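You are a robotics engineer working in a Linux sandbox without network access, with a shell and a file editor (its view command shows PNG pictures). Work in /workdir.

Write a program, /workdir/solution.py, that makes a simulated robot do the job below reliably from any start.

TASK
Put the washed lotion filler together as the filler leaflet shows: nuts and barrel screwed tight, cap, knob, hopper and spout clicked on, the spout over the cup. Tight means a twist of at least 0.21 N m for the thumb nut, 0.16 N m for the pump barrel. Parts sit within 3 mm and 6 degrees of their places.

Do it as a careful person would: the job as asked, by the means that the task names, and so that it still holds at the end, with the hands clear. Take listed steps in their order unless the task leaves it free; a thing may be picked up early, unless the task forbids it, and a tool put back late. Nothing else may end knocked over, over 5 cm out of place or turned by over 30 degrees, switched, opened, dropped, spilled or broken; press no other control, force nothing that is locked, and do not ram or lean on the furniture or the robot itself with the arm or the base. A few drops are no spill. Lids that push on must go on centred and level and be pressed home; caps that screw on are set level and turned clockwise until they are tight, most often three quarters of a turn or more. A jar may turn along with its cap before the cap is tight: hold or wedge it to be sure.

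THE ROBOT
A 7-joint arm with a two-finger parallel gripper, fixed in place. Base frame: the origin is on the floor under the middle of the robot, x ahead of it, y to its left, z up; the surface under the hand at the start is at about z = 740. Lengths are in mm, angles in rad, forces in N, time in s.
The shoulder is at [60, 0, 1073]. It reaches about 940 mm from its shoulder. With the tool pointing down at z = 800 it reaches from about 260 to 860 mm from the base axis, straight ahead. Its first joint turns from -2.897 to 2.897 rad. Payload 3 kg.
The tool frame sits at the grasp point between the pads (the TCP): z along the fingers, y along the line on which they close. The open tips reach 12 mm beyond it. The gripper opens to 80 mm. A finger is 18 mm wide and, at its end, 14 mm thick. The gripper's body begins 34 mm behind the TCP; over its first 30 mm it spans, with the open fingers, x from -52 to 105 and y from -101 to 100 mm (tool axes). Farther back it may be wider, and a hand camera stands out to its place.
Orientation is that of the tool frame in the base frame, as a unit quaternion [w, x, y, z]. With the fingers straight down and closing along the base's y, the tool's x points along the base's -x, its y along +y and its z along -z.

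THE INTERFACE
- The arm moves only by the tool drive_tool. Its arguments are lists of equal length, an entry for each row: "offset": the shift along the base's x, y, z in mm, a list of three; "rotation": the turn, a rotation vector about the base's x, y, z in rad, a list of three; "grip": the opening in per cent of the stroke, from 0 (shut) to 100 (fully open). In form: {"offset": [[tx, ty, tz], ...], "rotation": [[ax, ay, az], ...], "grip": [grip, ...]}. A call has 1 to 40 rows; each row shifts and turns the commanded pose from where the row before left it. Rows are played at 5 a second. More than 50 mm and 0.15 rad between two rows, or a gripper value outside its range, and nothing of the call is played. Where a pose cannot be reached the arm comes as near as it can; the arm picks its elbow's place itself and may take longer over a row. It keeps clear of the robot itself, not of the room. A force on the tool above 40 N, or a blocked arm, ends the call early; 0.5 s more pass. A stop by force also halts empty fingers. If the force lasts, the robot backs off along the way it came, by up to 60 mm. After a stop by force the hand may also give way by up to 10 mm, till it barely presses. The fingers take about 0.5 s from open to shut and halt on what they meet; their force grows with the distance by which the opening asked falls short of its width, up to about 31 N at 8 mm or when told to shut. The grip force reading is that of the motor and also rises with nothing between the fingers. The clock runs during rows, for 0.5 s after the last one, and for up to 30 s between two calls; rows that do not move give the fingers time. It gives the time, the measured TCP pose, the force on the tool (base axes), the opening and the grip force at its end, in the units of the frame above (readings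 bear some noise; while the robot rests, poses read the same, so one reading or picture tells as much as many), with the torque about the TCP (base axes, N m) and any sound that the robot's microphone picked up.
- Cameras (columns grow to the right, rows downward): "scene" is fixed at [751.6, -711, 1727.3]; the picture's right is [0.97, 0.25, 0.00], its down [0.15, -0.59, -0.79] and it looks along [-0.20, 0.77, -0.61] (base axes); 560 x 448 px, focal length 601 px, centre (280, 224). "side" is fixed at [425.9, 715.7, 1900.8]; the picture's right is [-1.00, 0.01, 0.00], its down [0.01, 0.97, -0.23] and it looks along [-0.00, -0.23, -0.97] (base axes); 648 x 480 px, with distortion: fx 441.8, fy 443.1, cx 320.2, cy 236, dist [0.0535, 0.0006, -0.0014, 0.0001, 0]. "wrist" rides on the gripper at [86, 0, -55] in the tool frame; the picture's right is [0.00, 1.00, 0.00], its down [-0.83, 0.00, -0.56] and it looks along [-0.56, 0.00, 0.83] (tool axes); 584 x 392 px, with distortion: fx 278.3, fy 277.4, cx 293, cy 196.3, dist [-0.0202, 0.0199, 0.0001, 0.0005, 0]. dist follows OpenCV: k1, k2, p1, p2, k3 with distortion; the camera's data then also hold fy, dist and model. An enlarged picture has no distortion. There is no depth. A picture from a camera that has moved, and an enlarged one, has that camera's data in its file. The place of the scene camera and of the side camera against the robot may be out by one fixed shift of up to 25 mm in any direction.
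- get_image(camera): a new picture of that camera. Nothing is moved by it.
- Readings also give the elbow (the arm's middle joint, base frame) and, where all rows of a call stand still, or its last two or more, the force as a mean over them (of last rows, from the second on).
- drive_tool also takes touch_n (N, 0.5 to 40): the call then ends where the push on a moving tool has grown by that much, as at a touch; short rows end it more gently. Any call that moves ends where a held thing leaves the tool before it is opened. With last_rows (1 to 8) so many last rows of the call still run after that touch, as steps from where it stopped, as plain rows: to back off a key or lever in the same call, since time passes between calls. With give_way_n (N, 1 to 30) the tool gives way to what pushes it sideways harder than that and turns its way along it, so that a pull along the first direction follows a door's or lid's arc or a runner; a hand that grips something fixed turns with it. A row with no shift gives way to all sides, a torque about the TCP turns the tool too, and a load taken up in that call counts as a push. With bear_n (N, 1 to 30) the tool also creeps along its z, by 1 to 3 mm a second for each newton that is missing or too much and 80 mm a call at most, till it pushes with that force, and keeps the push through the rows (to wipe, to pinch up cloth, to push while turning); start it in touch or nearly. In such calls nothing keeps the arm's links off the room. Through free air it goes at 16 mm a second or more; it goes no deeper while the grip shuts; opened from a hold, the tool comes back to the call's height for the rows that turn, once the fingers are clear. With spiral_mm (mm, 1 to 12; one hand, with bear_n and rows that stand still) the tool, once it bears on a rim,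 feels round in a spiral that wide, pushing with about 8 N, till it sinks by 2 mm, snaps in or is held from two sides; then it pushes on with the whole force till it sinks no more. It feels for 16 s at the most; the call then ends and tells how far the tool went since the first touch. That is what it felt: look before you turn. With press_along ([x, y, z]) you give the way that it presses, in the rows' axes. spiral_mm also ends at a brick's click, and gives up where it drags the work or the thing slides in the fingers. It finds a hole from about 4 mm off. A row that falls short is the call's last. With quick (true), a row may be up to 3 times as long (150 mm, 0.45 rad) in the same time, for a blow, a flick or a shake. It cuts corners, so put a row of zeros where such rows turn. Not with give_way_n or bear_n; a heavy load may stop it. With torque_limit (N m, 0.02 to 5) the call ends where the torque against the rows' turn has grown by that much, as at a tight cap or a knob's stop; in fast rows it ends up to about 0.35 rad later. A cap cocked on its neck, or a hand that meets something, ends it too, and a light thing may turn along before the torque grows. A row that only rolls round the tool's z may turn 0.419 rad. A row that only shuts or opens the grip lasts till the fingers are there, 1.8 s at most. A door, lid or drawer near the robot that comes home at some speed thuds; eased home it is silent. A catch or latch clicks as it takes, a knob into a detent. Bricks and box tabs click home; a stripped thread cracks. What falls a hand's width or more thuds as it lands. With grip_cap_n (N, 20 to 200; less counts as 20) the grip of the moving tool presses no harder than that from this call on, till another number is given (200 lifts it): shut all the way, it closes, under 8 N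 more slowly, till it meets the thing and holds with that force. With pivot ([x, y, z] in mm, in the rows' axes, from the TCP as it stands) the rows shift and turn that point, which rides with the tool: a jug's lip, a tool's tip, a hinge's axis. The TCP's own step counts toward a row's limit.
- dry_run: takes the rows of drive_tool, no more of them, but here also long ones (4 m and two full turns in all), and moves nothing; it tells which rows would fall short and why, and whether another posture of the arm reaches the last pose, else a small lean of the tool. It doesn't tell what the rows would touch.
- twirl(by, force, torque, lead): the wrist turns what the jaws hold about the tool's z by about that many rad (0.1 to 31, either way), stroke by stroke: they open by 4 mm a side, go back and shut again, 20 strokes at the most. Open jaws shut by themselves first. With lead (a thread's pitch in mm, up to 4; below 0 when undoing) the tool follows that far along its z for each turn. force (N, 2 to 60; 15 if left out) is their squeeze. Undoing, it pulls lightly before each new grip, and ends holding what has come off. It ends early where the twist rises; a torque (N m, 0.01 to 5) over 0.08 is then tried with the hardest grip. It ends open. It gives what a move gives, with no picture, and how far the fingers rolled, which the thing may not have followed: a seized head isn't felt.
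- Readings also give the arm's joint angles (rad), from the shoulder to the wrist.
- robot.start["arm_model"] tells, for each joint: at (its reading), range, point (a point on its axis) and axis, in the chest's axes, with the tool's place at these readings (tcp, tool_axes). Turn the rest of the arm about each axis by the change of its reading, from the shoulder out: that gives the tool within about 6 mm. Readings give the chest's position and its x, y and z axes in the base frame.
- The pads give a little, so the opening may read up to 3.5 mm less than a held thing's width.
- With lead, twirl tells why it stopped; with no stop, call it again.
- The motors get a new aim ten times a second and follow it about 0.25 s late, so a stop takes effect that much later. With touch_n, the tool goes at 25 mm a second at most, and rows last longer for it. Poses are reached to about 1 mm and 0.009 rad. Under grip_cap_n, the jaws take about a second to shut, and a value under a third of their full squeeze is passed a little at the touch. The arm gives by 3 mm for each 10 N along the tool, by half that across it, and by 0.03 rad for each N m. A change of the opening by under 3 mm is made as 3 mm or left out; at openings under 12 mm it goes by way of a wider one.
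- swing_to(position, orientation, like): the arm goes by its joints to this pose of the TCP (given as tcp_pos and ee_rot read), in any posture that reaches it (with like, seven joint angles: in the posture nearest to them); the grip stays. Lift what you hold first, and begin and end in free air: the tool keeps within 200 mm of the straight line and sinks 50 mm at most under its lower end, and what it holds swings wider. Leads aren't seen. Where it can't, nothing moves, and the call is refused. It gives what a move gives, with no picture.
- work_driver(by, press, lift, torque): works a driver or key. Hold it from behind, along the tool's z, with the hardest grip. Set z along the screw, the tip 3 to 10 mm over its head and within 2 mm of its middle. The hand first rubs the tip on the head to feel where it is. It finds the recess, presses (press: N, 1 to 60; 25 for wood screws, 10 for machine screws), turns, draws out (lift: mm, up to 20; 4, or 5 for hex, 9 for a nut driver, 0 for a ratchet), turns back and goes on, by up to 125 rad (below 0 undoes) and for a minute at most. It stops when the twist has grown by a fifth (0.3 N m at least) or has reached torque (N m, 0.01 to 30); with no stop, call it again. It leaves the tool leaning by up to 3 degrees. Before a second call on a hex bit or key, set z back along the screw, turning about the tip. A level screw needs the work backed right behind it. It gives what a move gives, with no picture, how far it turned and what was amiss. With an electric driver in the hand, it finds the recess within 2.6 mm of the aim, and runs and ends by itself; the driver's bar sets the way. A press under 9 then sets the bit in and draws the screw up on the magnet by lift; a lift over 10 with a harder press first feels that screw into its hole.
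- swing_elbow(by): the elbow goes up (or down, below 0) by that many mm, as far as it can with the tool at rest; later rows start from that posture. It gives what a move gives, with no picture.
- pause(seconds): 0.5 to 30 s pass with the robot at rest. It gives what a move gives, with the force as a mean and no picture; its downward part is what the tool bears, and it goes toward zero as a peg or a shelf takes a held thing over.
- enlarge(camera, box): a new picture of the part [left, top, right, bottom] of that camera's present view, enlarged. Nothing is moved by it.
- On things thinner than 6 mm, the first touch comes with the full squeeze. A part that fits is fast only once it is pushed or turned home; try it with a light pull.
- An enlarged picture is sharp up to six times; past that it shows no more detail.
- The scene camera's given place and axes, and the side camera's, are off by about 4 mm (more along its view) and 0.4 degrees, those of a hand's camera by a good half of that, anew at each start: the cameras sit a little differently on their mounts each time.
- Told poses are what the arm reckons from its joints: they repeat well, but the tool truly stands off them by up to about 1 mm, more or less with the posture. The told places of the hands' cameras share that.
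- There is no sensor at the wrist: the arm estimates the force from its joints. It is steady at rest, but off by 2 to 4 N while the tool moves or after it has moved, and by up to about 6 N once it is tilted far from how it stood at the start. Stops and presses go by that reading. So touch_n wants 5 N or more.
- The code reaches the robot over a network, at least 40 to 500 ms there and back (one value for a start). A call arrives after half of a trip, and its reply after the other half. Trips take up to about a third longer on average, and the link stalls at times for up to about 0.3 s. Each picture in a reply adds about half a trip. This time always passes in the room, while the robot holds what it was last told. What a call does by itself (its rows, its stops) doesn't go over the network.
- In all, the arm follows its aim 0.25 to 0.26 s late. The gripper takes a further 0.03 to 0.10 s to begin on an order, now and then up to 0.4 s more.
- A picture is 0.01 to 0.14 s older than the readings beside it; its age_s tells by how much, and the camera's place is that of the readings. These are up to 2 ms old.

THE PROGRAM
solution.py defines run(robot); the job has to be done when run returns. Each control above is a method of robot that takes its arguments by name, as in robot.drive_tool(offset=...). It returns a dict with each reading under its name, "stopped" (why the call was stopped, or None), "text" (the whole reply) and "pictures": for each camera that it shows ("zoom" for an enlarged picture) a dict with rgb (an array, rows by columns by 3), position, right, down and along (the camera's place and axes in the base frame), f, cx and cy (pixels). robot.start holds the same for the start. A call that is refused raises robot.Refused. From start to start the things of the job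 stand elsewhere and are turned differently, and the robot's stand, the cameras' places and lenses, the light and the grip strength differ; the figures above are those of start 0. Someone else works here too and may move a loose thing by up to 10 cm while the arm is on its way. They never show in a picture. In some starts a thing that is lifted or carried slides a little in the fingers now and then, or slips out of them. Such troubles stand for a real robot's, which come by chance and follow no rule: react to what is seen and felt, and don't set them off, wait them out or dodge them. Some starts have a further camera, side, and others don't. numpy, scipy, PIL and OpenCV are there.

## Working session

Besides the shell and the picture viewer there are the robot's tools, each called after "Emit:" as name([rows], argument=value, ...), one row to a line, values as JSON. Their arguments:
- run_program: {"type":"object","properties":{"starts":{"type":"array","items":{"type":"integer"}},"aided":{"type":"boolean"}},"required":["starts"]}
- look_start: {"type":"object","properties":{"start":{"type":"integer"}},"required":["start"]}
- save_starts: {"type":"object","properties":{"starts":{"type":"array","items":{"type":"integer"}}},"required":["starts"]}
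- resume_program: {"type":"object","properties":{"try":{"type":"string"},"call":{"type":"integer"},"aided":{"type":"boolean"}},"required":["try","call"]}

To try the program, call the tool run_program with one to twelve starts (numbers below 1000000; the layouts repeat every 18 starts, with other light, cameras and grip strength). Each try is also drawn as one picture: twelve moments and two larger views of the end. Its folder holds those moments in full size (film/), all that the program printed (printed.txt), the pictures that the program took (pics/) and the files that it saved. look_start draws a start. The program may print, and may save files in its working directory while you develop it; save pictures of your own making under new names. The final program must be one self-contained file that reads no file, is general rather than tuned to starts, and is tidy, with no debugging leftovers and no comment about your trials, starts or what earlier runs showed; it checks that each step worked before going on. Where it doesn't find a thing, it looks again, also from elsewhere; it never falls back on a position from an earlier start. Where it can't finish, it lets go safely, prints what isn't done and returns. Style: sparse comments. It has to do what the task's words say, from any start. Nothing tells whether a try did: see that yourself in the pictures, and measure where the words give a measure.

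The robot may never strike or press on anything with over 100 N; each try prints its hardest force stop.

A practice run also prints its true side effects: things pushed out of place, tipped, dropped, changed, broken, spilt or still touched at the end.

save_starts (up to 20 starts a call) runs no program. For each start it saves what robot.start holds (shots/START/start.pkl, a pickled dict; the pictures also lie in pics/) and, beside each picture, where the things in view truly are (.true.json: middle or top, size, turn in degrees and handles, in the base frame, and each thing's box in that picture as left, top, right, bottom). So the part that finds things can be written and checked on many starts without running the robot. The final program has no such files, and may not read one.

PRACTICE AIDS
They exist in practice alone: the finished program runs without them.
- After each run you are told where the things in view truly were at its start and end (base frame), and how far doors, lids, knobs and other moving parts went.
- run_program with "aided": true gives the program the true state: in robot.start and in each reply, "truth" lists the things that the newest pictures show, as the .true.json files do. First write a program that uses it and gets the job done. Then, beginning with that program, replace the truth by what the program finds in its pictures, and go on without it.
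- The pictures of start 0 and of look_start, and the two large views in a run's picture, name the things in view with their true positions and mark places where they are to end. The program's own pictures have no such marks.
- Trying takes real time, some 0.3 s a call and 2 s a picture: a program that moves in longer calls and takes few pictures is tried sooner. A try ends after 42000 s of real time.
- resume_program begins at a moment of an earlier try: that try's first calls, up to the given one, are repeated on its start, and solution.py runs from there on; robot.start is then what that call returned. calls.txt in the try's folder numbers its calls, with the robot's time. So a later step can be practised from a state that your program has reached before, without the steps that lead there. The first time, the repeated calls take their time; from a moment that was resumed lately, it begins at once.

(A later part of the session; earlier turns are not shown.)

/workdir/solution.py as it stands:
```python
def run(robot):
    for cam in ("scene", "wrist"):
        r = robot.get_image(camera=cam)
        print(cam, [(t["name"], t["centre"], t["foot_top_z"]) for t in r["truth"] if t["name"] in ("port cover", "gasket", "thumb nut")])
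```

```bash
cd /workdir && cat src/00_head.py src/20_parts.py
```

```text
"""Assemble the hand lotion filler in the order of its leaflet.

Every part is found by fitting its known shape to pictures of the wrist camera, gripped where
a model of the hand and arm has room, measured again in the fingers, and set down by feel.
"""
import contextlib
import copy
import functools
import itertools

import cv2
import numpy as np
from scipy.spatial import ConvexHull, cKDTree
from scipy.spatial.transform import Rotation

TABLE = 740.0
TRAY = TABLE + 5.0
EX, EY, EZ = np.eye(3)


class Failed(Exception):
    """A step did not work out."""


# Fits and plans that have nothing to go on end in one of the other errors.
TROUBLES = (Failed, ValueError, LookupError, ArithmeticError)


# ---------------------------------------------------------------- geometry

def unit(v):
    v = np.asarray(v, float)
    return v / np.maximum(np.linalg.norm(v, axis=-1, keepdims=True), 1e-12)


def rot(v):
    return Rotation.from_rotvec(np.asarray(v, float)).as_matrix()


def rotvec(R):
    return Rotation.from_matrix(R).as_rotvec()


def pose(p=(0, 0, 0), R=np.eye(3)):
    T = np.eye(4)
    T[:3, :3], T[:3, 3] = R, p
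    return T


def inv(T):
    return pose(-T[:3, :3].T @ T[:3, 3], T[:3, :3].T)


def apply(T, points):
    return np.asarray(points, float) @ T[:3, :3].T + T[:3, 3]


def shifted(T, d):
    return pose(T[:3, 3] + d, T[:3, :3])


def backed(tool, distance):
    return shifted(tool, -distance * tool[:3, 2])


def turned(T, w, about=None):
    """T turned by the rotation vector w about a point (its own origin by default)."""
    c = T[:3, 3] if about is None else np.asarray(about, float)
    R = rot(w)
    return pose(c + R @ (T[:3, 3] - c), R @ T[:3, :3])


def heading(angle):
    return np.array([np.cos(angle), np.sin(angle), 0.0])


def bearing(v):
    return float(np.arctan2(v[1], v[0]))


def wrap(angle):
    return (angle + np.pi) % (2 * np.pi) - np.pi


def angle_between(a, b):
    return float(np.arctan2(np.linalg.norm(np.cross(a, b)), np.dot(a, b)))


def tilt_of(T):
    return angle_between(T[:3, 2], EZ)


def swing(a, b):
    """The shortest rotation vector that takes direction a to direction b."""
    return unit(np.cross(a, b)) * angle_between(a, b)


def across(axis):
    u = unit(np.cross(axis, EX if abs(axis[0]) < 0.9 else EY))
    return u, np.cross(axis, u)


def fingers_down(yaw, lean=0.0):
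    """Tool axes with the camera looking towards yaw; lean > 0 swings the fingertips that way."""
    return rot(EZ * yaw) @ rot(-EY * lean) @ np.diag([-1.0, 1.0, -1.0])

# ---------------------------------------------------------------- the parts (mm; origin under the middle, z up)

STUD_X, PORT_X, ROW_Y = 100.0, 55.0, 40.0
RING = np.array([55.0, -35.0])
PLATE = 11.0


def base_shape():
    s = Shape("white").box([-125, -75, 0], [125, 75, 9.4])
    s.outline([(-124.4, -74.4, 9.7), (124.4, -74.4, 9.7), (124.4, 74.4, 9.7), (-124.4, 74.4, 9.7)], 0.4)
    s.outline([(-100, -60, 11.1), (0, -60, 11.1), (0, -30, 11.1), (-100, -30, 11.1)])
    for x in (-STUD_X, STUD_X):
        s.lathe([(4, 10, 0), (4, 73.5, 0.3), (2.75, 75, 0.6)], (x, ROW_Y))
    for r, z, weight in ((26.4, 15.3, 0.7), (27.2, 16.6, 0.7), (30.5, 16.6, 0.7)):
        s.ring(np.array([*RING, z]), r, weight=weight)
    s.skin = np.vstack([s.skin, s.edges[-48:, :3]])
    return s


def strip_shape(tint, height, holes):
    s = Shape(tint).box([-115, -25, 0], [115, 25, height], weight=1.0)
    for x, r in holes:
        for side in {x, -x}:
            s.ring(np.array([side, 0, height]), r)
    return s


def cover_shape():
    s = strip_shape("white", 10.4, [(STUD_X, 4.6)])
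    for tint, x, r, top in (("green", -PORT_X, 12, 22.5), ("grey", 0, 14.1, 22.5), ("gold", PORT_X, 8, 26.5)):
        s.paint(tint).lathe([(r, 10.4, 0.5), (r, top - 1.2, 0.3), (r - 1, top, 0.3), (3.7, top, 1)], (x, 0))
    return s


def barrel_shape():
    s = Shape().lathe([(18.7, 0, 1), (18.7, 16, 0)])
    s.bore = 16.3
    s.paint("cream").lathe([(19, 16, 1), (19, 94.3, 0.7), (15.7, 95, 0.3), (14.4, 93.8, 0.5)])
    for z in range(28, 79, 10):
        s.ring(EZ * z, 19.05, weight=0.4)
    return s.ring(np.zeros(3), 15.2, weight=0.5)


def spout_shape():
    s = Shape("brass").lathe([(12, 0, 1), (12, 30.1, 1), (4.8, 34.6, 0.3)], limbs=1.5)
    s.balance, s.turns = np.array([0, -14, 25.0]), (0.0, -0.05, 0.05, -0.11, 0.11)
    s.ring(np.zeros(3), 8.6, weight=0.4).paint("grey")
    quarter = np.linspace(0, np.pi / 2, 4)
    path = [(0, 0, 34.6)] + [(0, 12.5 * (np.cos(t) - 1), 49.6 + 12.5 * np.sin(t)) for t in quarter]
    path += [(0, -62.5 - 12.5 * np.sin(t), 49.6 + 12.5 * np.cos(t)) for t in quarter] + [(0, -75, 36)]
    for a, b in zip(path, path[1:]):
        s.cone(a, b, 4.5, 4.5, -1.5)
    return s.ring(np.array([0, -75, 36.0]), 4.5)


def tray_shape():
    s = Shape().box([-142, -157, -2], [142, 157, 3])
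    s.skin = s.skin[:0]
    for side in (1, -1):
        T = pose(R=np.diag([side, side, 1.0]))
        s.box([142, -160, 8.5], [145, 160, 9], T).box([-145, 157, 8.5], [145, 160, 9], T)
        for x, y in ((144.6, 159.5), (141.7, 156.6)):
            s.line((side * x, -148, 9.3), (side * x, 148, 9.3)).line((-133, side * y, 9.3), (133, side * y, 9.3))
    return s


def rack_shape():
    """The pegs and the piston's socket on one of the trays."""
    s = Shape()
    for at, r, top in (((92, 114), 7.5, 19), ((-92, 110), 11, 18), ((0, 10), 17, 13)):
        s.lathe([(r, 5, 0), (r, top, 1)], at)
    return s


def lathe(tint, *profile):
    return Shape(tint).lathe(profile)


SHAPES = {
    "base": base_shape(),
    "block": strip_shape("white", 28, [(STUD_X, 4.7), (PORT_X, 12), (0, 6.9)]),
    "valve": lathe("blue", (10.3, 0, 0), (11.3, 2, 0.6), (11.3, 7, 1), (6, 9, 1), (6, 28, 0.6), (5.1, 29, 0.6)),
    "gasket": strip_shape("red", 4.1, [(STUD_X, 4.6), (PORT_X, 7.9), (0, 7.9)]),
    "cover": cover_shape(),
    "nut": lathe("black", (10, 0, 0), (10, 5, 0), (14.7, 5.3, 0.3), (14.7, 16, 0.3), (14.25, 17, 0.8), (4.4, 17, 1.5)),
    "barrel": barrel_shape(),
    "piston": lathe("grey", (14, 0, 0.3), (14, 18.7, 1), (5, 18.7, 0.3), (5, 133.8, 0.5), (3.8, 135, 1)),
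    "cap": lathe("black", (20.1, 0, 0.7), (22.5, 0, 1), (22.5, 17, 0.6), (21.6, 18, 0.6), (5.75, 18, 1.5)),
    "collar": lathe("gold", (12, 0, 1), (12, 16.1, 1), (6.35, 16.1, 1)),
    "knob": lathe("red", (10, 0, 0.2), (10, 11.4, 0), (16, 11.4, 1), (16, 23.4, 1), (13.25, 27, 1)),
    "cup": lathe("grey", (25.5, 0, 1), (25.9, 22, 1), (23.8, 22, 1)),
    "spout": spout_shape(),
    "hopper": lathe("green", (16, 0, 1), (16, 16, 0)).paint("grey").lathe([(16, 16, 1), (29, 42, 0), (29, 110, 0.4), (27.8, 110, 1.6)]),
    "lid": lathe("green", (27, 0, 0), (27, 7, 0), (29.5, 7, 0.5), (29.5, 10.3, 1), (9, 14, 0.6), (9, 29, 0.6), (8, 30, 0.6)),
    "tray": tray_shape(),
    "rack": rack_shape(),
    "rails": Shape().box([-88, -82, 5], [-76, 82, 13]).box([76, -82, 5], [88, 82, 13]),
}
# The parts that go over both studs, with the heights of their undersides and tops in the stack.
STRIPS = {"block": (PLATE, 39), "gasket": (39, 43.1), "cover": (43.1, 53.5)}
FIXTURES = ("tray 1", "tray 2", "rack", "rails")
# How many turns about its axis leave a part looking the same; the round ones are tried in 24.
SYMMETRY = {**dict.fromkeys(SHAPES, 24), "base": 1, "cover": 1, "spout": 1, "block": 2, "gasket": 2, "tray": 2}

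# The hand in tool axes: low corner, high corner, pitch about the box's middle.
HAND = [((-21, -102, -52), (21, 102, -35), 0), ((-25, -103, -70), (25, 103, -52), 0),
        ((-29, -103, -88), (29, 103, -70), 0), ((-32, -103, -127), (32, 103, -88), 0),
        ((-44, -44, -165), (44, 44, -102), 0), ((-32, -105, -150), (32, 105, -100), 0),
        ((-53, -17, -89), (-25, 17, -46), 0), ((81, -13, -79), (107, 13, -53), -0.6),
        ((27, -6, -87), (93, 6, -75), -0.44)]
FINGER = [((-9, 0, -7), (9, 14.5, 12)), ((-10.5, 7, -13), (10.5, 19, -5)),
          ((-10.5, 10, -22), (10.5, 25, -13)), ((-10.5, 1, -40), (10.5, 27, -22))]


@functools.lru_cache(None)
def finger_shape(opening):
    s = Shape()
    for side in (1, -1):
        for low, high in FINGER:
            s.box(low, high, pose([0, side * opening / 2, 0], np.diag([side, side, 1.0])))
    return s


def pad_shape(opening):
    """The edges of the finger pads that the wrist camera sees."""
    s = Shape()
    for side in (1, -1):
        for a, b in (((8.5, 9.4, -5.8), (8.5, 9.4, 7.7)), ((8.5, 3, 8.7), (8.5, 12, 8.7)),
                     ((-8.5, 3, -6.8), (-8.5, 7, -6.8)), ((7.5, 8.05, -6.8), (-7.5, 8.05, -6.8))):
            s.line(*(np.array([x, side * (opening / 2 + y), z + 1.3]) for x, y, z in (a, b)), step=0.7)
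    return s
```

```bash
cd /workdir && sed -n 50,135p src/60_plan.py; cat src/40_arm.py
```

```text
       "barrel": (38, 86, 95), "piston": (10, 128), "cap": (45, 18, 21), "collar": (24, 18), "knob": (32, 21, 25.5),
       "cup": (52, 22, 25), "hopper": (58, 102, 110), "lid": (18, 28)}
# The same for holds from the side, and for those by a rim.
SIDE = {"valve": (12, 21), "nut": (29.4, 11, 8), "barrel": (38, 62, 45, 78, 28), "piston": (10, 40, 70), "cap": (45, 9, 6, 12),
        "collar": (24, 8, 5, 11), "knob": (32, 17.5, 14), "cup": (52, 11, 7, 15), "hopper": (58, 70, 88, 54), "lid": (18, 22),
        "spout": (24, 19)}
RIM = {"valve": (22.6, 4.5), "lid": (59, 8.5)}
TUBE = pose(EZ * 62.1, rot(EX * np.pi / 2))
# How much wider than a part the fingers may open beside it, and the merit of that.
PLAY = ((12, 1.0), (7, 0.7), (4.5, 0.4))


class Hold:
    """The tool's pose in a part's frame, the width between the pads there, and the openings to come and go with."""

    def __init__(self, T, width, openings, merit):
        self.T, self.width, self.openings, self.merit = T, width, openings, merit
        self.can_press = np.linalg.norm(T[:2, 3]) < 15


class Grasp:
    """A hold as it is taken at one place: with the part's turn about its axis, and with one opening."""

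    def __init__(self, hold, spin, opening):
        self.hold, self.spin, self.opening = hold, spin, opening


def fitting(kind, width, tools, merit):
    """Holds at those of the tool poses that the hand can take without meeting the part itself."""
    found = []
    for T in tools:
        skin = apply(inv(T), SHAPES[kind].skin)
        swept = np.vstack([skin + EZ * back for back in range(0, 61, 12)])
        openings = [(width + play, share) for play, share in PLAY if finger_boxes(width + play).distance(swept) > 1.5]
        if openings and HAND_BOXES.distance(swept) > 3 and finger_boxes(width).distance(skin) > -1.5:
            found.append(Hold(T, width, openings, merit))
    return found


def top_holds(kind, along=0.0, merit=1.0):
    width, *heights = (50, 13) if kind == "cover" and along else TOP[kind]
    found = []
    for rank, height in enumerate(heights):
        tools = [pose([along, 0, height - 12 + 12 * np.cos(lean) + 9 * abs(np.sin(lean))], fingers_down(spin, lean))
                 for lean in TOP_LEANS for spin in ((0, np.pi) if kind == "cover" else (0,))]
        found += fitting(kind, width, tools, merit * 0.6 ** rank)
    return found


def from_side(height, back, spins, leans):
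    """Tool poses at a round bar along z, the camera on either side."""
    return [backed(pose(EZ * height, fingers_down(spin + turn, side * lean)), back)
            for spin in spins for lean in leans for side, turn in ((1, 0), (-1, np.pi))]


@functools.lru_cache(None)
def holds(kind):
    """All the ways to hold a part, but for turns that leave it looking the same; straight from the top first."""
    found = top_holds(kind) if kind in TOP else []
    for along in {"block": (-18, 18), "gasket": (-25, 25, -45, 45, -65, 65)}.get(kind, ()):
        found += top_holds(kind, along, 0.65 - abs(along) / 200)
    spins = 0.1 + np.r_[np.arange(12) * np.pi / 6, -0.2, np.pi - 0.2] if kind == "spout" else (0,)
    for table, merit in ((SIDE, 0.9), (RIM, 0.5)):
        width, *heights = table.get(kind, (0,))
        for rank, height in enumerate(heights):
            for back, share in ((6, 1.0), (8, 0.6)) if width < 35 else ((0, 1.0), (6, 0.7)):
                found += fitting(kind, width, from_side(height, back, spins, SIDE_LEANS), (merit - 0.1 * rank) * share)
    for along, merit in ((20, 0.5), (32, 0.5), (50, 0.4)) if kind == "spout" else ():
        above = from_side(along, -3, -np.pi / 2 + np.array([0, -0.3, 0.3]), np.pi / 2 + np.r_[TOP_LEANS, -0.8, 0.8])
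        flat = from_side(along, 7, (0, np.pi), np.pi / 2 + np.array([-0.4, -0.1, 0.2]))
        found += fitting(kind, 9, TUBE @ np.array(above), merit) + fitting(kind, 9, TUBE @ np.array(flat), 0.6 * merit)
    return found


def spins_of(kind, T):
    """The turns about its own axis that leave a part looking the same; the first has its y level."""
    count = SYMMETRY[kind]
    first = np.arctan2(T[2, 1], T[2, 0]) if count > 2 else 0.0
    return np.array([pose(R=rot(EZ * (first + 2 * np.pi * k / count))) for k in range(count)])


def ease(tools):
    """From 1 for fingers straight down to 0 for poses that put the hand into the table."""
    tilt = np.arccos(np.clip(-tools[..., 2, 2], -1, 1))
    lowest = (tools[..., 2, :3] @ HAND_BOXES.corners.T).min(axis=-1) + tools[..., 2, 3]
    return (1 - 0.45 * tilt) * (1 - 0.6 * np.abs(tools[..., 2, 1])) * (tilt < 1.4) * (lowest > TABLE + 6)
# ---------------------------------------------------------------- the arm

FLIP = np.diag([-1.0, 1.0, -1.0])


def camera_pose(picture):
    axes = np.array([picture["right"], picture["down"], picture["along"]], float).T
    return pose(picture["position"], Rotation.from_matrix(axes).as_matrix())


class Chain:
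    """The arm's kinematics, for many poses at once."""

    def __init__(self, start):
        model = start["arm_model"]
        chest = pose(start["chest position"], np.array(start["chest axes"], float).T)
        self.at, self.range = np.array(model["at"]), np.array(model["range"])
        self.point = apply(chest, model["point"])
        self.axis = unit(model["axis"]) @ chest[:3, :3].T
        self.tool = chest @ pose(model["tcp"], Rotation.from_matrix(np.array(model["tool_axes"]).T).as_matrix())

    def forward(self, q):
        """Tool poses, and a point and the direction of each joint's axis."""
        R, p = np.tile(np.eye(3), (len(q), 1, 1)), np.zeros((len(q), 3))
        points, axes = [], []
        for k in range(7):
            points.append(R @ self.point[k] + p)
            axes.append(R @ self.axis[k])
            R = R @ rot((q[:, k:k + 1] - self.at[k]) * self.axis[k])
            p = points[-1] - R @ self.point[k]
        T = np.tile(np.eye(4), (len(q), 1, 1))
        T[:, :3, :3], T[:, :3, 3] = R, p
        return T @ self.tool, np.stack(points, 1), np.stack(axes, 1)

    def azimuth(self, T):
        return np.arctan2(T[..., 1, 3] - self.point[0, 1], T[..., 0, 3] - self.point[0, 0])

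    def stretch(self, tools):
        """How far the wrist is from the shoulder, at the least."""
        axis = tools[..., :3, 2]
        back = self.point[0] - tools[..., :3, 3] + 207 * axis
        return np.hypot(np.sum(back * axis, axis=-1), np.linalg.norm(np.cross(back, axis), axis=-1) - 88)

    def draw_in(self, tools, stretch):
        """Shift the tool poses towards the robot until the arm is stretched no further than that."""
        for _ in range(4):
            tools[:, :3, 3] -= unit(tools[:, :3, 3] * [1, 1, 0]) * np.maximum(self.stretch(tools) - stretch, 0)[:, None]
        return tools

    def solve(self, goals):
        """Joint angles with the elbow up, and how far each posture is from its limits (< 0: no reach)."""
        azimuth = self.azimuth(goals)
        middle = self.range[6].mean()
        q = np.tile([0, 0.5, 0, 1.8, 0, 0.85, 0], (len(goals), 1))
        q[:, 0] = azimuth
        q[:, 6] = middle + wrap(azimuth - np.arctan2(-goals[:, 0, 1], goals[:, 1, 1]) - middle)
        low, high = self.range.T + [[0, 0, 0, 0.4, 0, 0, -1], [0, 0, 0, 0, 0, 0, 1]]
        for step in range(30):
            T, points, axes = self.forward(q)
            miss = np.c_[(goals[:, :3, 3] - T[:, :3, 3]) / 400, rotvec(goals[:, :3, :3] @ T[:, :3, :3].swapaxes(1, 2))]
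            J = np.concatenate([np.cross(axes, T[:, None, :3, 3] - points) / 400, axes], 2).swapaxes(1, 2)
            back = J.swapaxes(1, 2) @ np.linalg.inv(J @ J.swapaxes(1, 2) + (3e-3 if step < 20 else 2e-4) * np.eye(6))
            wish = np.zeros_like(q)
            if step < 20:
                wish[:, 2], wish[:, 4] = -0.3 * q[:, 2], -0.06 * q[:, 4]
            dq = wish + (back @ (miss - (J @ wish[..., None])[..., 0])[..., None])[..., 0]
            dq /= np.maximum(np.abs(dq).max(axis=1, keepdims=True) / 0.3, 1)
            q = np.clip(q + dq, low, high)
        room = np.minimum(q - self.range[:, 0], self.range[:, 1] - q)
        room[:, 3] = np.minimum(room[:, 3], q[:, 3] - 0.62)
        return q, np.where(np.linalg.norm(miss, axis=1) < 0.006, room.min(axis=1), -1.0)

    def links(self, q):
        """The wrist and forearm as capsules: two ends and a radius."""
        _, points, axes = self.forward(q)
        wrist, side, fore = points[:, 5], axes[:, 5], axes[:, 4]
        neck = points[:, 6] + axes[:, 6] * np.sum((wrist - points[:, 6]) * axes[:, 6], axis=1, keepdims=True)
        return [(wrist - 8 * side, wrist + 80 * side, 57), (wrist, neck, 54), (wrist, wrist - 384 * fore, 60),
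                (wrist + 80 * side, wrist + 45 * side - 200 * fore, 50)]

    def angles(self, T, q):
        """Yaw, pitch and roll of the tool, the yaw unwound as the wrist joint is."""
        a = Rotation.from_matrix(T[:3, :3] @ FLIP).as_euler("ZYX")
        near = self.azimuth(T) - q[6]
        a[0] = near + wrap(a[0] - near)
        return a


class Arm:
    def __init__(self, robot):
        self.robot, self.reading = robot, robot.start
        self.chain = Chain(robot.start)
        picture = robot.start["pictures"]["wrist"]
        self.told = inv(pose(robot.start["tcp_pos"], self.chain.tool[:3, :3])) @ camera_pose(picture)
        self.mount = self.told.copy()
        self.lens = View(picture, None, self.mount, 0.0)
        self.asked = min(float(self.reading["opening"]), 80.0)
        self.bias = np.zeros(3)
        self.aim = self.tool
        self.snaps = self.pops = 0

    @property
    def tool(self):
        w, x, y, z = self.reading["ee_rot"]
        return pose(self.bias + self.reading["tcp_pos"], Rotation.from_quat([x, y, z, w]).as_matrix())

    @property
    def joints(self):
        return np.array(self.reading["joint angles"], float)

    @property
    def opening(self):
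        return float(self.reading["opening"])

    @property
    def force(self):
        return np.array(self.reading.get("mean force", self.reading["ft_force"]), float)

    @property
    def clicks(self):
        """How many parts were heard to snap on and not to pop off again."""
        return self.snaps - self.pops

    @property
    def astray(self):
        """How far the wrist and the forearm are from where the usual posture has them."""
        links = self.chain.links(np.array([self.joints, self.chain.solve(self.tool[None])[0][0]]))
        return max(np.linalg.norm(ends[0] - ends[1]) for ends in links[3][:2])

    def call(self, name, **arguments):
        try:
            self.reading = getattr(self.robot, name)(**arguments)
        except self.robot.Refused as why:
            raise Failed(f"the robot refused {name}: {why}")
        heard = str(self.reading.get("heard"))
        self.snaps, self.pops = self.snaps + heard.count("snap"), self.pops + heard.count("pop")
        if name != "drive_tool":
            self.aim = self.tool
        return self.reading["stopped"] or ("out of reach" if "out of reach" in self.reading["text"] else None)

    def rows(self, shifts, turns=None, rest=0, **options):
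        """Play rows of shifts and turns, then rest rows; tells why it stopped early, if it did."""
        shifts = np.reshape(np.asarray(shifts, float), (-1, 3))
        turns = np.zeros_like(shifts) if turns is None else np.asarray(turns, float)
        padded = [np.vstack([part, np.zeros((rest, 3))]) for part in (shifts, turns)]
        for k in range(0, len(padded[0]), 40):
            offset, rotation = (part[k:k + 40].tolist() for part in padded)
            stopped = self.call("drive_tool", offset=offset, rotation=rotation, grip=[self.asked / 0.8] * len(offset), **options)
            if stopped:
                break
        self.reckon(shifts, turns, stopped)
        return stopped

    def reckon(self, shifts, turns, stopped):
        """Keep track of the commanded pose, from which the tool strays by its dead band and its give."""
        tool = self.tool
        if not stopped:
            for shift, turn in zip(shifts, turns):
                self.aim = shifted(turned(self.aim, turn), shift)
        elif "measured one" in stopped or "reach" in stopped or np.abs(turns).sum() > 1e-6 or not shifts.any():
            self.aim = tool
        else:
            way = unit(shifts.sum(axis=0))
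            self.aim = shifted(self.aim, way * ((tool[:3, 3] - self.aim[:3, 3]) @ way))
        log('   lag', self.miss(self.aim)[0], self.miss(self.aim)[1] * 1000, 'after', shifts[-1:], turns[-1:] * 1000) if LAG else 0  #dev

    def follow(self, path, speed=200.0, rest=1, **options):
        """Move through tool poses, starting and ending gently."""
        poses = np.array([self.aim] + list(path))
        turn = rotvec(poses[1:, :3, :3] @ poses[:-1, :3, :3].swapaxes(1, 2))
        shift = np.diff(poses[:, :3, 3], axis=0)
        cost = np.maximum(np.linalg.norm(shift, axis=1) / (speed / 5), np.linalg.norm(turn, axis=1) / 0.13) + 1e-6
        total = np.r_[0, np.cumsum(cost)]
        pace = np.ones(int(np.ceil(total[-1])) + 1 if total[-1] > 0.3 else 1)
        pace[[0, -1]] = 0.5
        marks = np.r_[0, np.cumsum(pace)] / pace.sum() * total[-1]
        k = np.clip(np.searchsorted(total, marks) - 1, 0, len(cost) - 1)
        share = ((marks - total[k]) / cost[k])[:, None]
        places, axes = poses[k, :3, 3] + share * shift[k], rot(share * turn[k]) @ poses[k, :3, :3]
        return self.rows(np.diff(places, axis=0), rotvec(axes[1:] @ axes[:-1].swapaxes(1, 2)), rest, **options)

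    def miss(self, goal):
        tool = self.tool
        return goal[:3, 3] - tool[:3, 3], rotvec(goal[:3, :3] @ tool[:3, :3].T)

    def trim(self, goal, way=-EZ, idle=EZ):
        """Arrive along way and about the axis idle, so that the dead band leaves little error across them."""
        for _ in range(3):
            near = shifted(turned(goal, idle * 0.027), -way * 4)
            shift, turn = near[:3, 3] - self.aim[:3, 3], rotvec(near[:3, :3] @ self.aim[:3, :3].T)
            n = int(max(np.linalg.norm(shift) / 15, np.linalg.norm(turn) / 0.08)) + 1
            self.rows([shift / n] * n + [way * 2] * 2, [turn / n] * n + [idle * -0.0135] * 2, rest=1)
            shift, turn = self.miss(goal)
            shift, turn = shift - way * (shift @ way), turn - idle * (turn @ idle)
            log('  trim', shift, turn * 1000)  #dev
            if np.linalg.norm(shift) < 0.55 and np.linalg.norm(turn) < 0.005:
                break
            self.aim = shifted(turned(self.aim, -0.5 * turn), -0.5 * shift)

    def lower(self, distance, touch, way=-EZ, step=5.0):
        """Go straight on; tells whether something was touched."""
        n = int(np.ceil(distance / step))
        return n > 0 and bool(self.rows([way * distance / n] * n, touch_n=touch))

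    def unload(self):
        """Take the commanded pose back to the tool, so that it presses on nothing."""
        self.rows([-self.miss(self.aim)[0] / 2] * 2, rest=2)

    def grip(self, width):
        self.asked = float(np.clip(width, 0, 80))
        self.rows([], rest=4)

    def preview(self, tool):
        """The geometry of the view that the wrist camera would have at a tool pose."""
        view = copy.copy(self.lens)
        view.tool, view.mount, view.opening = tool, self.mount, self.opening
        return view

    def picture(self, points=None, box=None):
        """An enlarged wrist picture that holds the given points. Its camera data also true up the tool's place."""
        if box is None:
            frame = self.lens.size
            pixels = np.clip(self.preview(self.tool).project(points), 0, frame)
            low, high = pixels.min(axis=0), pixels.max(axis=0)
            size = frame * np.clip(((high - low + 12) / frame).max(), 0.17, 1.0)
            low = np.clip((low + high - size) / 2, 0, frame - size)
            box = np.r_[low, low + size]
        picture = self.robot.enlarge(camera="wrist", box=[int(b) for b in box])["pictures"]["zoom"]
        view = View(picture, camera_pose(picture) @ inv(self.told), self.mount, self.opening)
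        keep_view(view, picture)  #dev
        drift = view.tool[:3, 3] - self.tool[:3, 3]
        self.bias, self.aim = self.bias + drift, shifted(self.aim, drift)
        return view
```

```bash
cd /workdir && cat dev/job.py dev/build.py; cat dev/brief.py | head -60; ls runs | tail -30
```

```text
_init,_ready,_carry=Job.__init__,Job.get_ready,Job.carry_out
def ready(self):
    if STATE: restore(self,TAP.r)
    else: _ready(self)
def carry(self,step):
    names=[s.name for s in STEPS]
    if STATE and names.index(step.name)<names.index(STATE['step']): return
    mark(self,step.name)
    if step.name==STOP: raise Failed('dev stop')
    _carry(self,step)
Job.get_ready,Job.carry_out=ready,carry
_run=run
def run(robot):
    global TAP
    TAP=Tap(robot)
    try: _run(TAP)
    except Exception: log(traceback.format_exc()); raise
    finally: dump(); say('end',TAP.n,'calls',round(TAP.clock),'s, cpu',round(time.process_time()))
"""python3 dev/build.py final | devfile [run=FOLDER step=NAME once=1 stop=NAME]"""
import sys,glob,pickle,base64,zlib,os,re
os.chdir('/workdir')
opt=dict(a.split('=',1) for a in sys.argv[2:])
src=[open(f).read() for f in sorted(glob.glob('src/*.py'))]
text='\n\n'.join(s.rstrip('\n')+'\n' for s in src)
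if sys.argv[1]=='final':
    text=''.join(l for l in text.splitlines(True) if not l.rstrip().endswith('#dev'))
else:
    state=None
    if 'run' in opt:
        state=pickle.load(open(f'runs/{opt["run"]}/marks.pkl','rb'))[opt['step']]
        print('resume try',opt['run'],'call',pickle.loads(zlib.decompress(state))['call'])
    text+='\n\nSTATE=%r\n'%(base64.b64encode(state) if state else None)
    text+=open('dev/harness.py').read()+f'\nONCE={int(opt.get("once",0))}; STOP={opt.get("stop")!r}\n'+open(f'dev/{sys.argv[1]}.py').read()
open('solution.py','w').write(text)
compile(text,'solution.py','exec'); print(len(text.splitlines()),'lines')
import sys,re,glob,os
num=lambda s:[float(x) for x in re.findall(r'-?\d+\.?\d*(?:e-?\d+)?',s)]
for pat in sys.argv[1:]:
  for d in sorted(glob.glob(f'/workdir/runs/{pat}*'),key=lambda d:int(d.split('start')[1])):
    st=int(d.split('start')[1]); print('#####',os.path.basename(d),'layout',st%18); step=''; sinks=0; snaps=[]; last=''
    for l in open(d+'/log.txt'):
        l=re.sub(r' +',' ',l.rstrip()).replace('[ ','['); m=re.match(r'\[(\d+) (\d+)s\] ?(.*)',l)
        if not m: print('    ',l[:150]); continue
        n,t=m[1],m[3].strip(); out=None
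        if t.startswith('== mark'): step=' '.join(t.split()[2:-2]); continue
        if t.startswith('!!') or t.startswith('SHORT') or t.startswith('doubtful'): out=t
        elif t.startswith('survey') and 'stray 19 missing []' not in t: out=t
        elif t.startswith('calibrated') and num(t)[-1]<0.8: out=t
        elif t.startswith('plan'):
            if ' seat ' not in t or float(t.split('merit ')[1][:4])<0.2: out=re.sub(r'array|\(|\)|z\[.*?\]','',t)
        elif t.startswith('>'):
            if 'passed its limit' in t: out='FORCE '+re.search(r'limit at \d+ N',t)[0]+' '+t[2:40]
            elif 'heard' in t and 'heard: snap' not in t: out='HEARD '+t.split('heard:')[1][:60]
            elif 'stopped' in t and not re.search('twist at the wrist rose|sank and bears|as much as was asked',t): out=t[2:14]+t[t.index('stopped'):]
        elif t.startswith('sink'):
            if num(t)[0]>=1.6 or num(t)[0]<-2.2: out=t
        elif t.startswith('pressed'):
            v=num(t); snaps.append(f'{step}:{v[3]:.0f}'+('' if 'snap' in t else '(no)'))
        elif t.startswith('in hand'):
            v=num(t.split('[',1)[1])
            if max(map(abs,v[:3]))>1.8 or max(map(abs,v[3:6]))>4 or v[6]<0.7: out=t
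        elif t.startswith('sight'):
            v=num(t.split('moved')[1])
            if max(map(abs,v[:3]))>4 or v[3]<0.68: out=t
        elif t.startswith('target'):
            v=num(t.split('moved')[1])
            if max(map(abs,v[:3]))>3 or v[4]<0.65: out=t
        elif t.startswith('confirm'):
            v=num(t.split('[',1)[1])
            if max(map(abs,v[:3]))>2 or abs(v[5])>1.5 or v[6]<0.65: out=t
        elif t.startswith('gripped'):
            v=num(t.split('off')[1])
            if max(map(abs,v[:3]))>2.7: out=t
        elif t.startswith('twirl'): last=t
        if t.startswith('confirm') and last: snaps.append(f'{step}:{num(last)[0]:.0f}rad'); last=''
        if out: print(f' {n} {step}:',out[:int(os.environ.get('W',170))])
    print('   ',' '.join(snaps),'|',open(d+'/printed.txt').read().strip().split('\n')[-1][:80])
040_start116
041_start108
041_start109
041_start110
041_start111
041_start113
041_start114
041_start115
041_start117
041_start120
041_start122
041_start124
041_start125
042_start120
043_start126
043_start127
043_start128
043_start129
043_start130
043_start131
043_start132
043_start133
043_start134
043_start135
043_start136
043_start137
044_start128
045_start128
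046_start128
047_start128
```

```bash
cd /workdir && grep -E "== mark|base |target|confirm|!!|FORCE|passed its" runs/043_start129/log.txt | cut -c1-200 | head -90
```

```text
[31 46s] == mark block cpu 25
[52 112s]   target base [   4. -110.   50.] [110.   4.  50.] moved [0.07 0.78 0.04] yaw -42.98 score 0.82 seen 0.36
[63 132s]   confirm block [ 0.29  0.15 -0.75] [-0.15 -0.07 -0.  ] score 0.98 seen 0.74
[63 132s] == mark valve 1 cpu 27
[82 169s]   target block [26. 28. 20.] [-72.  -3.  20.] moved [ 1.01  0.96 -0.67] yaw -42.98 score 0.96 seen 0.16
[95 191s]   confirm valve 1 [-0.3   0.07  0.31] [-0.04 -0.03 -0.  ] score 0.82 seen 0.36
[95 191s] == mark valve 2 cpu 29
[114 229s]   target block [-1. 38. 20.] [-49. -53.  20.] moved [-0.9  -0.38 -0.31] yaw -42.98 score 0.93 seen 0.21
[127 250s]   confirm valve 2 [0.13 0.05 0.21] [-0.02  0.01  0.  ] score 0.92 seen 0.35
[127 250s] == mark gasket cpu 32
[146 287s]   target base [  2. -72.  20.] [72.  2. 20.] moved [ 0.06 -0.06 -0.8 ] yaw -42.86 score 0.87 seen 0.42
[157 307s]   confirm gasket [-0.04  0.38 -0.44] [-0.18  0.    0.02] score 0.96 seen 0.64
[157 307s] == mark cover cpu 33
[175 344s]   target base [-72.  -2.  20.] [-2. 72. 20.] moved [ 2.3  -0.69  0.5 ] yaw -42.84 score 0.83 seen 0.38
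[182 356s]    > drive_tool {'touch_n': 7} | ft_force: [3.8, 2.2, -3.4] opening: 27.7 stopped in row 6: the force on the tool passed its limit at 60 N (the readings are from after the stop); the comman
[186 362s]   confirm cover [ 0.84 -0.08 -0.5 ] [0.07 0.17 0.12] score 0.83 seen 0.78
[186 362s] == mark nut 1 cpu 36
[204 397s]   target base [49. 53. 20.] [-53.  49.  20.] moved [-1.86  1.   -0.2 ] yaw -42.84 score 0.90 seen 0.10
[213 410s]   confirm nut 1 [ 0.02 -0.36 -0.05] [ 0.03 -0.05  0.  ] score 0.90 seen 1.00
[263 686s]   confirm nut 1 [ 1.07 -1.36 -0.1 ] [ 0.17 -0.06  0.  ] score 0.86 seen 0.80
[263 686s] == mark nut 2 cpu 38
[282 725s]   target base [49. 53. 20.] [   4. -110.   20.] moved [ 2.52  0.61 -0.8 ] yaw -42.84 score 0.88 seen 0.09
[292 740s]   confirm nut 2 [-0.5  -0.08  0.69] [ 0.02 -0.04  0.  ] score 0.85 seen 1.00
[370 1130s]   confirm nut 2 [ 0.14 -0.56  0.48] [-0.01 -0.04  0.  ] score 0.82 seen 0.78
[370 1130s] == mark barrel cpu 41
[419 1236s]   target cover [-18. -34.  20.] [  32. -105.   50.] moved [-3.03  0.47 -0.2 ] yaw -42.84 score 0.78 seen 0.58
[430 1253s]   confirm barrel [-0.59  0.29 -0.43] [-0.3 -0.1  0. ] score 0.88 seen 1.00
[449 1350s]   confirm barrel [ 1.16  1.34 -1.43] [-0.29 -0.02 -0.  ] score 0.89 seen 0.87
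[449 1350s]   base 0.28 -> 0.91 [ 0.15 -1.72 -0.1 ] 0.07
[449 1350s]   confirm barrel [ 0.28  0.24 -1.77] [ 0.04  0.01 -0.  ] score 0.51 seen 0.87
[449 1350s] == mark piston cpu 46
[464 1377s]   target barrel [ 28. -26.  20.] [-72.  -3.  20.] moved [ 2.78  1.52 -0.84] yaw -42.78 score 0.87 seen 0.65
[473 1394s]   confirm piston [0.13 0.22 0.63] [-0.17  0.02 -0.  ] score 0.89 seen 0.37
[473 1394s] == mark cap cpu 48
[488 1423s]   target piston [-37.   8.  20.] [ 70. -16.  20.] moved [-0.19  0.15  0.58] yaw -42.78 score 0.93 seen 0.37
[496 1437s]   confirm cap [-0.58 -0.73  0.77] [-0.02 -0.05 -0.  ] score 0.87 seen 0.71
[515 1467s]   confirm cap [ 0.06  0.21 -0.32] [-0.09  0.02 -0.  ] score 0.86 seen 0.68
[515 1467s] == mark collar cpu 50
[531 1500s]   target piston [ 0.  0. 20.] [  33. -105.   20.] moved [ 1.63 -0.98 -0.07] yaw -42.78 score 0.86 seen 0.33
[541 1517s]   confirm collar [-0.35 -0.3  -0.07] [-0.03 -0.07 -0.  ] score 0.99 seen 0.61
[541 1517s] == mark knob cpu 52
[544 1526s] !! knob: the knob is not where it was
[572 1568s]   base 0.66 -> 0.79 [-0.66 -1.55 -0.04] -0.12
[605 1662s]   target piston [ 0.  0. 20.] [-97.  51.  20.] moved [-0.14  1.9  -0.33] yaw -42.89 score 0.86 seen 0.30
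[626 1694s]   confirm knob [ 0.   -0.28 -0.5 ] [ 0.02  0.02 -0.  ] score 0.89 seen 1.00
[626 1694s] == mark cup cpu 79
[645 1730s]   target base [-64.  34.  20.] [ 64. -34.  50.] moved [1.43 1.67 1.07] yaw -42.89 score 0.82 seen 0.28
[658 1752s]   confirm cup [ 0.1   0.94 -0.99] [-0.22 -0.02  0.  ] score 0.92 seen 1.00
[658 1752s] == mark spout cpu 82
[664 1770s] !! spout: the spout is not where it was
[692 1814s]   base 0.57 -> 0.74 [-0.01 -1.75 -0.09] 0.21
[713 1900s] !! spout: the fingers met something beside the spout
[740 1940s]   base 0.75 -> 0.75 [-0.08 -0.45 -0.15] -0.30
[760 2024s] !! spout: the fingers met something beside the spout
[787 2067s]   base 0.78 -> 0.79 [-0.12 -0.51 -0.15] -0.29
[836 2210s]   base 0.31 -> 0.72 [ 0.97 -1.36 -0.16] 0.06
[836 2210s]   target cover [-30. -23.  50.] [30. 23. 50.] moved [-1.95  0.91 -0.92] yaw -42.63 score 0.27 seen 0.27
[836 2210s] !! spout: the cover is not where it was
[872 2278s]   base 0.62 -> 0.75 [-1.03  1.22 -0.15] -0.22
[909 2415s]   base 0.29 -> 0.73 [ 1.15 -1.39 -0.17] 0.46
[909 2415s]   target cover [30. 24. 50.] [-30. -24.  50.] moved [-1.23  1.13 -0.64] yaw -42.39 score 0.27 seen 0.27
[909 2415s] !! spout: the cover is not where it was
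[947 2489s]   base 0.63 -> 0.81 [-1.1   1.06 -0.13] -0.56
[983 2625s]   base 0.26 -> 0.71 [ 0.92 -1.06  0.25] 0.37
[983 2625s]   target cover [-30. -23.  50.] [30. 23. 50.] moved [ 0.84 -2.   -0.25] yaw -42.58 score 0.25 seen 0.25
[983 2625s] !! spout: the cover is not where it was
[1018 2692s]   base 0.60 -> 0.79 [-0.96  1.58 -0.08] -0.16
[1053 2826s]   base 0.24 -> 0.70 [ 0.65 -1.45  0.25] 0.06
[1053 2826s]   target cover [30. 24. 50.] [-30. -24.  50.] moved [-0.88 -2.39  0.72] yaw -42.67 score 0.26 seen 0.27
[1053 2826s] !! spout: the cover is not where it was
[1088 2893s]   base 0.65 -> 0.77 [-0.67  1.2  -0.17] -0.21
[1123 3024s]   base 0.30 -> 0.70 [ 0.86 -1.47 -0.18] 0.47
[1123 3024s]   target cover [30. 23. 50.] [-30. -23.  50.] moved [ 0.39 -2.41 -0.56] yaw -42.41 score 0.24 seen 0.25
[1123 3024s] !! spout: the cover is not where it was
[1160 3097s]   base 0.61 -> 0.79 [-0.77  1.32 -0.11] -0.41
[1194 3230s]   base 0.25 -> 0.69 [ 1.07 -0.89  0.63] 0.09
[1194 3230s]   target cover [30. 23. 50.] [-30. -23.  50.] moved [ 1.2  -2.56  1.54] yaw -42.72 score 0.26 seen 0.26
[1194 3230s] !! spout: the cover is not where it was
[1230 3300s]   base 0.64 -> 0.76 [-1.13  1.16 -0.14] -0.09
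[1267 3439s]   base 0.30 -> 0.73 [ 1.11 -1.3  -0.1 ] 0.26
[1267 3439s]   target cover [30. 23. 50.] [-30. -23.  50.] moved [-1.92  1.08 -0.81] yaw -42.55 score 0.27 seen 0.27
[1267 3439s] !! spout: the cover is not where it was
[1267 3439s] !! Stopped: gave up on the spout. Not done: spout, hopper, lid.
```

```bash
cd /workdir && cat src/30_fit.py | sed -n 60,204p
```

```text
    out = cv2.remap(image, grid, None, cv2.INTER_LINEAR, borderMode=cv2.BORDER_REPLICATE)
    return out.reshape((-1,) + image.shape[2:])[:n].reshape(pixels.shape[:-1] + image.shape[2:])


class Trace:
    """The visible edge points of a shape in one view, and the picture's edges next to them."""

    def __init__(self, view, shape, T, others=(), fingers=True):
        self.view = view
        eye = apply(inv(T), view.camera[:3, 3])
        rows = shape.contour(eye)
        rows = rows[~shape.hides(rows[:, :3], eye)]
        rows[:, 6] *= np.linalg.norm(np.cross(rows[:, 3:6], unit(eye - rows[:, :3])), axis=1)
        self.total = np.abs(rows[:, 6]).sum()
        rows = rows[~view.hidden(apply(T, rows[:, :3]), others, fingers)]
        self.points, self.weight, self.streak = rows[:, :3], np.abs(rows[:, 6]), rows[:, 6] < 0
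        self.pixels = view.project(apply(T, self.points))
        self.along = unit(view.project(apply(T, self.points + 0.1 * rows[:, 3:6])) - self.pixels)
        self.normal, self.stride = self.along[:, ::-1] * [1, -1], np.where(self.streak, 3.0, 1.0)
        self.scale = view.scale(apply(T, shape.edges[:, :3].mean(axis=0)))

    def profile(self, reach):
        """Slope of the light, and its contrast, along each normal from -reach to reach strides."""
        s = np.arange(-reach - 1, reach + 2)[None, :, None, None] * self.stride[:, None, None, None]
        t = np.array([-2.0, 0.0, 2.0])[None, None, :, None]
        places = self.pixels[:, None, None] + s * self.normal[:, None, None] + t * self.along[:, None, None]
        light = sample(self.view.light, places).mean(axis=2)
        slope = (light[:, 2:] - light[:, :-2]) / 2
        level = light[:, 1:-1] * 0.7 + light[:, 1:-1].mean(axis=-1, keepdims=True) * 0.3 + 0.004
        slope, contrast = np.linalg.norm(slope, axis=-1), 56 * np.linalg.norm(slope / level ** 0.78, axis=-1)
        if self.streak.any():
            beside = np.array([-4.0, -1.3, 0, 1.3, 4.0])[:, None] * self.scale * self.normal[self.streak, None, None]
            light = np.log(sample(self.view.light, places[self.streak, 1:-1, 1:2] + beside).mean(axis=-1) + 0.02)
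            slope[self.streak] = light @ [-0.5, 0.33, 0.34, 0.33, -0.5]
            contrast[self.streak] = 25 * (light[..., 1:4].mean(axis=-1) - light[..., [0, 4]].max(axis=-1))
        return slope, contrast

    def search(self, reach):
        """Keep the three best edges within reach (pixels) of each point."""
        reach = int(np.ceil(reach)) + 1
        g, contrast = self.profile(reach)
        left, mid, right = g[:, :-2], g[:, 1:-1], g[:, 2:]
        peak = np.where((mid > left) & (mid >= right) & (contrast[:, 1:-1] > 1.5), contrast[:, 1:-1], 0.0)
        fine = 0.5 * (left - right) / np.minimum(left - 2 * mid + right, -1e-9)
        place = np.arange(1 - reach, reach) + np.clip(fine, -0.5, 0.5)
        best = np.argsort(-peak, axis=1)[:, :3]
        strength = np.take_along_axis(peak, best, 1)
        self.found = np.take_along_axis(place, best, 1)
        self.trust = strength / (strength + 4) * np.sqrt(strength / np.maximum(strength[:, :1], 1e-6))

    def offsets(self, T):
        moved = self.view.project(apply(T, self.points))
        return np.sum((moved - self.pixels) * self.normal, axis=1) / self.stride

    def match(self, offsets, width):
        """Each point's miss to its likeliest edge, and the weight of that match."""
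        miss = self.found - offsets[:, None]
        likely = self.trust / (1 + (miss / width) ** 2) ** 2
        k = np.argmax(likely, axis=1)[:, None]
        return np.take_along_axis(miss, k, 1)[:, 0], np.take_along_axis(likely, k, 1)[:, 0] * self.weight


def settle(traces, offsets_at, slack, start, width, rounds=4):
    """Robust Gauss-Newton on parameters x, each held to zero as tightly as its slack says."""
    x, slack = np.array(start, float), np.asarray(slack, float)
    free = np.flatnonzero(slack > 0)
    here = offsets_at(x)
    steps = np.minimum(slack, 1.0) * 1e-3
    slopes = [offsets_at(x + steps[k] * np.eye(len(x))[k]) for k in free]
    J = [np.stack([(s[i] - here[i]) / steps[k] for k, s in zip(free, slopes)], 1) for i in range(len(traces))]
    dx = np.zeros(len(free))
    for _ in range(rounds):
        H, g = np.diag(1 / slack[free] ** 2), -(x[free] + dx) / slack[free] ** 2
        for trace, at, j in zip(traces, here, J):
            miss, weight = trace.match(at + j @ dx, max(width * trace.scale, 0.8))
            weight = weight * 0.25 / (1 + (0.12 * trace.scale) ** 2)
            H, g = H + (j.T * weight) @ j, g + j.T @ (weight * miss)
        dx = dx + np.linalg.solve(H, g)
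    x[free] += dx
    return x


class Fit:
    def __init__(self, T, score, seen):
        self.T, self.score, self.seen = T, score, seen


def nudge(T, x, centre, axes=np.eye(3)):
    return shifted(turned(T, axes @ x[3:6], centre), axes @ x[:3])


def judge(shape, T, views, others=(), fingers=True):
    """The share of the shape's visible edges that the pictures bear out, and how much is visible."""
    hit = count = total = 0.0
    for view in views:
        trace = Trace(view, shape, T, others, fingers)
        total += trace.total
        if len(trace.points):
            width = max(0.45 * trace.scale, 1.45)
            trace.search(2 * width)
            near = np.exp(-0.5 * (trace.found / width) ** 2) * np.minimum(trace.trust / 0.55, 1.0)
            hit += near.max(axis=1) @ trace.weight
            count += trace.weight.sum()
    return Fit(T, hit / max(count, 12.0), count / max(total, 1e-6))


def fit_shape(shape, T, views, slack, others=(), reach=(3.0, 1.5, 0.8, 0.5), axes=np.eye(3), centre=None, hop=0.0):
    """Refine the pose T; slack says how far it may shift (mm) and turn (rad) along axes.

    A poor fit is begun anew from a hop to each side.
    """
    centre = apply(T, shape.edges[:, :3].mean(axis=0)) if centre is None else centre

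    def refine(T, x=np.zeros(6), reach=reach):
        for r in reach:
            traces = [Trace(view, shape, nudge(T, x, centre, axes), others) for view in views]
            traces = [t for t in traces if len(t.points) > 5]
            if not traces:
                break
            for t in traces:
                t.search(max(1.3 * r * t.scale, 2.5))
            x = settle(traces, lambda x: [t.offsets(nudge(T, x, centre, axes)) for t in traces], slack, x, 0.6 * r)
        return judge(shape, nudge(T, x, centre, axes), views, others)

    fits = [refine(T @ pose(R=rot(EZ * turn))) for turn in shape.turns]
    if hop and max(fit.score for fit in fits) < 0.75:
        fits += [refine(T, side * hop * np.eye(6)[k], reach[-3:]) for k in range(3) if slack[k] >= 1 for side in (1, -1)]
    return max(fits, key=lambda fit: fit.score + 0.02 * (fit is fits[0]))


def calibrate(mount, views):
    """Correct the camera's mount, which all views share, by views of the finger pads; tells how well they fit."""
    first, x = mount.copy(), np.zeros(6)

    def offsets(x, traces):
        mount[:] = nudge(first, x, first[:3, 3])
        return [trace.offsets(trace.view.tool) for trace in traces]

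    for r in (5, 3, 2, 1.2, 0.8, 0.5, 0.35):
        traces = [Trace(view, pad_shape(view.opening), view.tool, fingers=False) for view in views]
        for t in traces:
            t.search(max(1.3 * r * t.scale, 2.5))
        x = settle(traces, lambda x: offsets(x, traces), [3.0] * 3 + [0.005] * 3, x, 0.6 * r)
        offsets(x, [])
    return np.mean([judge(pad_shape(view.opening), view.tool, [view], fingers=False).score for view in views])
```

```bash
cd /workdir && grep -h "passed its limit" runs/0[234]*_start*/log.txt | sed -E 's/.*drive_tool (\{[^}]*\}).*limit at ([0-9]+) N.*/\2 \1/' | sort -n | tail -20; for f in runs/0[34]*_start*/log.txt; do grep -H -B3 "passed its limit" $f | grep -E "passed its" | cut -c1-60; done | tail -30; sed -n '/^\[17[5-9] /p;/^\[18[0-6] /p' runs/043_start129/log.txt | cut -c1-260
```

```text
[463 1124s] !! nut 2: the arm stopped on its way: stopped in row 15: the force on the tool passed its limit at 51 N (the readings are from after the stop); the commanded pose is now the measured one
[629 1791s] !! nut 2: the arm stopped on its way: stopped in row 15: the force on the tool passed its limit at 43 N (the readings are from after the stop); the commanded pose is now the measured one
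[773 2199s] !! nut 2: the arm stopped on its way: stopped in row 15: the force on the tool passed its limit at 40 N (the readings are from after the stop); the commanded pose is now the measured one
[892 2604s] !! nut 2: the arm stopped on its way: stopped in row 16: the force on the tool passed its limit at 43 N (the readings are from after the stop); the commanded pose is now the measured one
40 {'bear_n': 9, 'spiral_mm': 3}
40 {'touch_n': 7}
40 {'touch_n': 7}
40 {}
40 {}
40 {}
43 {}
43 {}
45 {'touch_n': 12}
51 {}
56 {}
60 {'touch_n': 7}
392 {'touch_n': 7}
524 {}
runs/031_start37/log.txt:[172 287s]    > drive_tool {} | ft_
runs/031_start44/log.txt:[167 335s]    > drive_tool {'touch_
runs/031_start44/log.txt:[168 337s]    > drive_tool {'touch_
runs/031_start50/log.txt:[174 300s]    > drive_tool {'bear_n
runs/036_start59/log.txt:[618 1681s]    > drive_tool {'touch
runs/041_start114/log.txt:[425 1270s]    > drive_tool {} | f
runs/041_start125/log.txt:[685 1736s]    > drive_tool {} | f
runs/043_start128/log.txt:[463 1124s]    > drive_tool {} | f
runs/043_start128/log.txt:[463 1124s] !! nut 2: the arm stop
runs/043_start128/log.txt:[629 1791s]    > drive_tool {} | f
runs/043_start128/log.txt:[629 1791s] !! nut 2: the arm stop
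runs/043_start128/log.txt:[773 2199s]    > drive_tool {} | f
runs/043_start128/log.txt:[773 2199s] !! nut 2: the arm stop
runs/043_start128/log.txt:[892 2604s]    > drive_tool {} | f
runs/043_start128/log.txt:[892 2604s] !! nut 2: the arm stop
runs/043_start129/log.txt:[182 356s]    > drive_tool {'touch
[175 344s]   target base [-72.  -2.  20.] [-2. 72. 20.] moved [ 2.3  -0.69  0.5 ] yaw -42.84 score 0.83 seen 0.38
[176 346s] travel [433.72 503.99 859.28] tops [859. 859.] miss [0.93 0.84] astray 45
[177 346s]   in hand cover [ 0.02  0.04 -0.02] [ 0.06 -0.02 -0.05] score 0.90 seen 0.57
[178 348s]   trim [-0.13  0.1   0.  ] [-1.48  1.38  7.85]
[179 350s]   trim [0.07 0.6  0.  ] [-0.11  0.1  -2.18]
[180 352s]   trim [-0.73  0.4   0.  ] [ 4.5  -4.21 -0.32]
[182 356s]    > drive_tool {'touch_n': 7} | ft_force: [3.8, 2.2, -3.4] opening: 27.7 stopped in row 6: the force on the tool passed its limit at 60 N (the readings are from after the stop); the commanded pose is now the measured one
[182 356s]   sink gap -0.98 off [0.06 0.31] [ 3.8  2.2 -3.4]
[186 362s]   confirm cover [ 0.84 -0.08 -0.5 ] [0.07 0.17 0.12] score 0.83 seen 0.78
[186 362s]    truth cover [433.0, 505.0, 796.0] [783.0, 809.0] yaw -42.0 tilt 0 
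[186 362s] == mark nut 1 cpu 36
```

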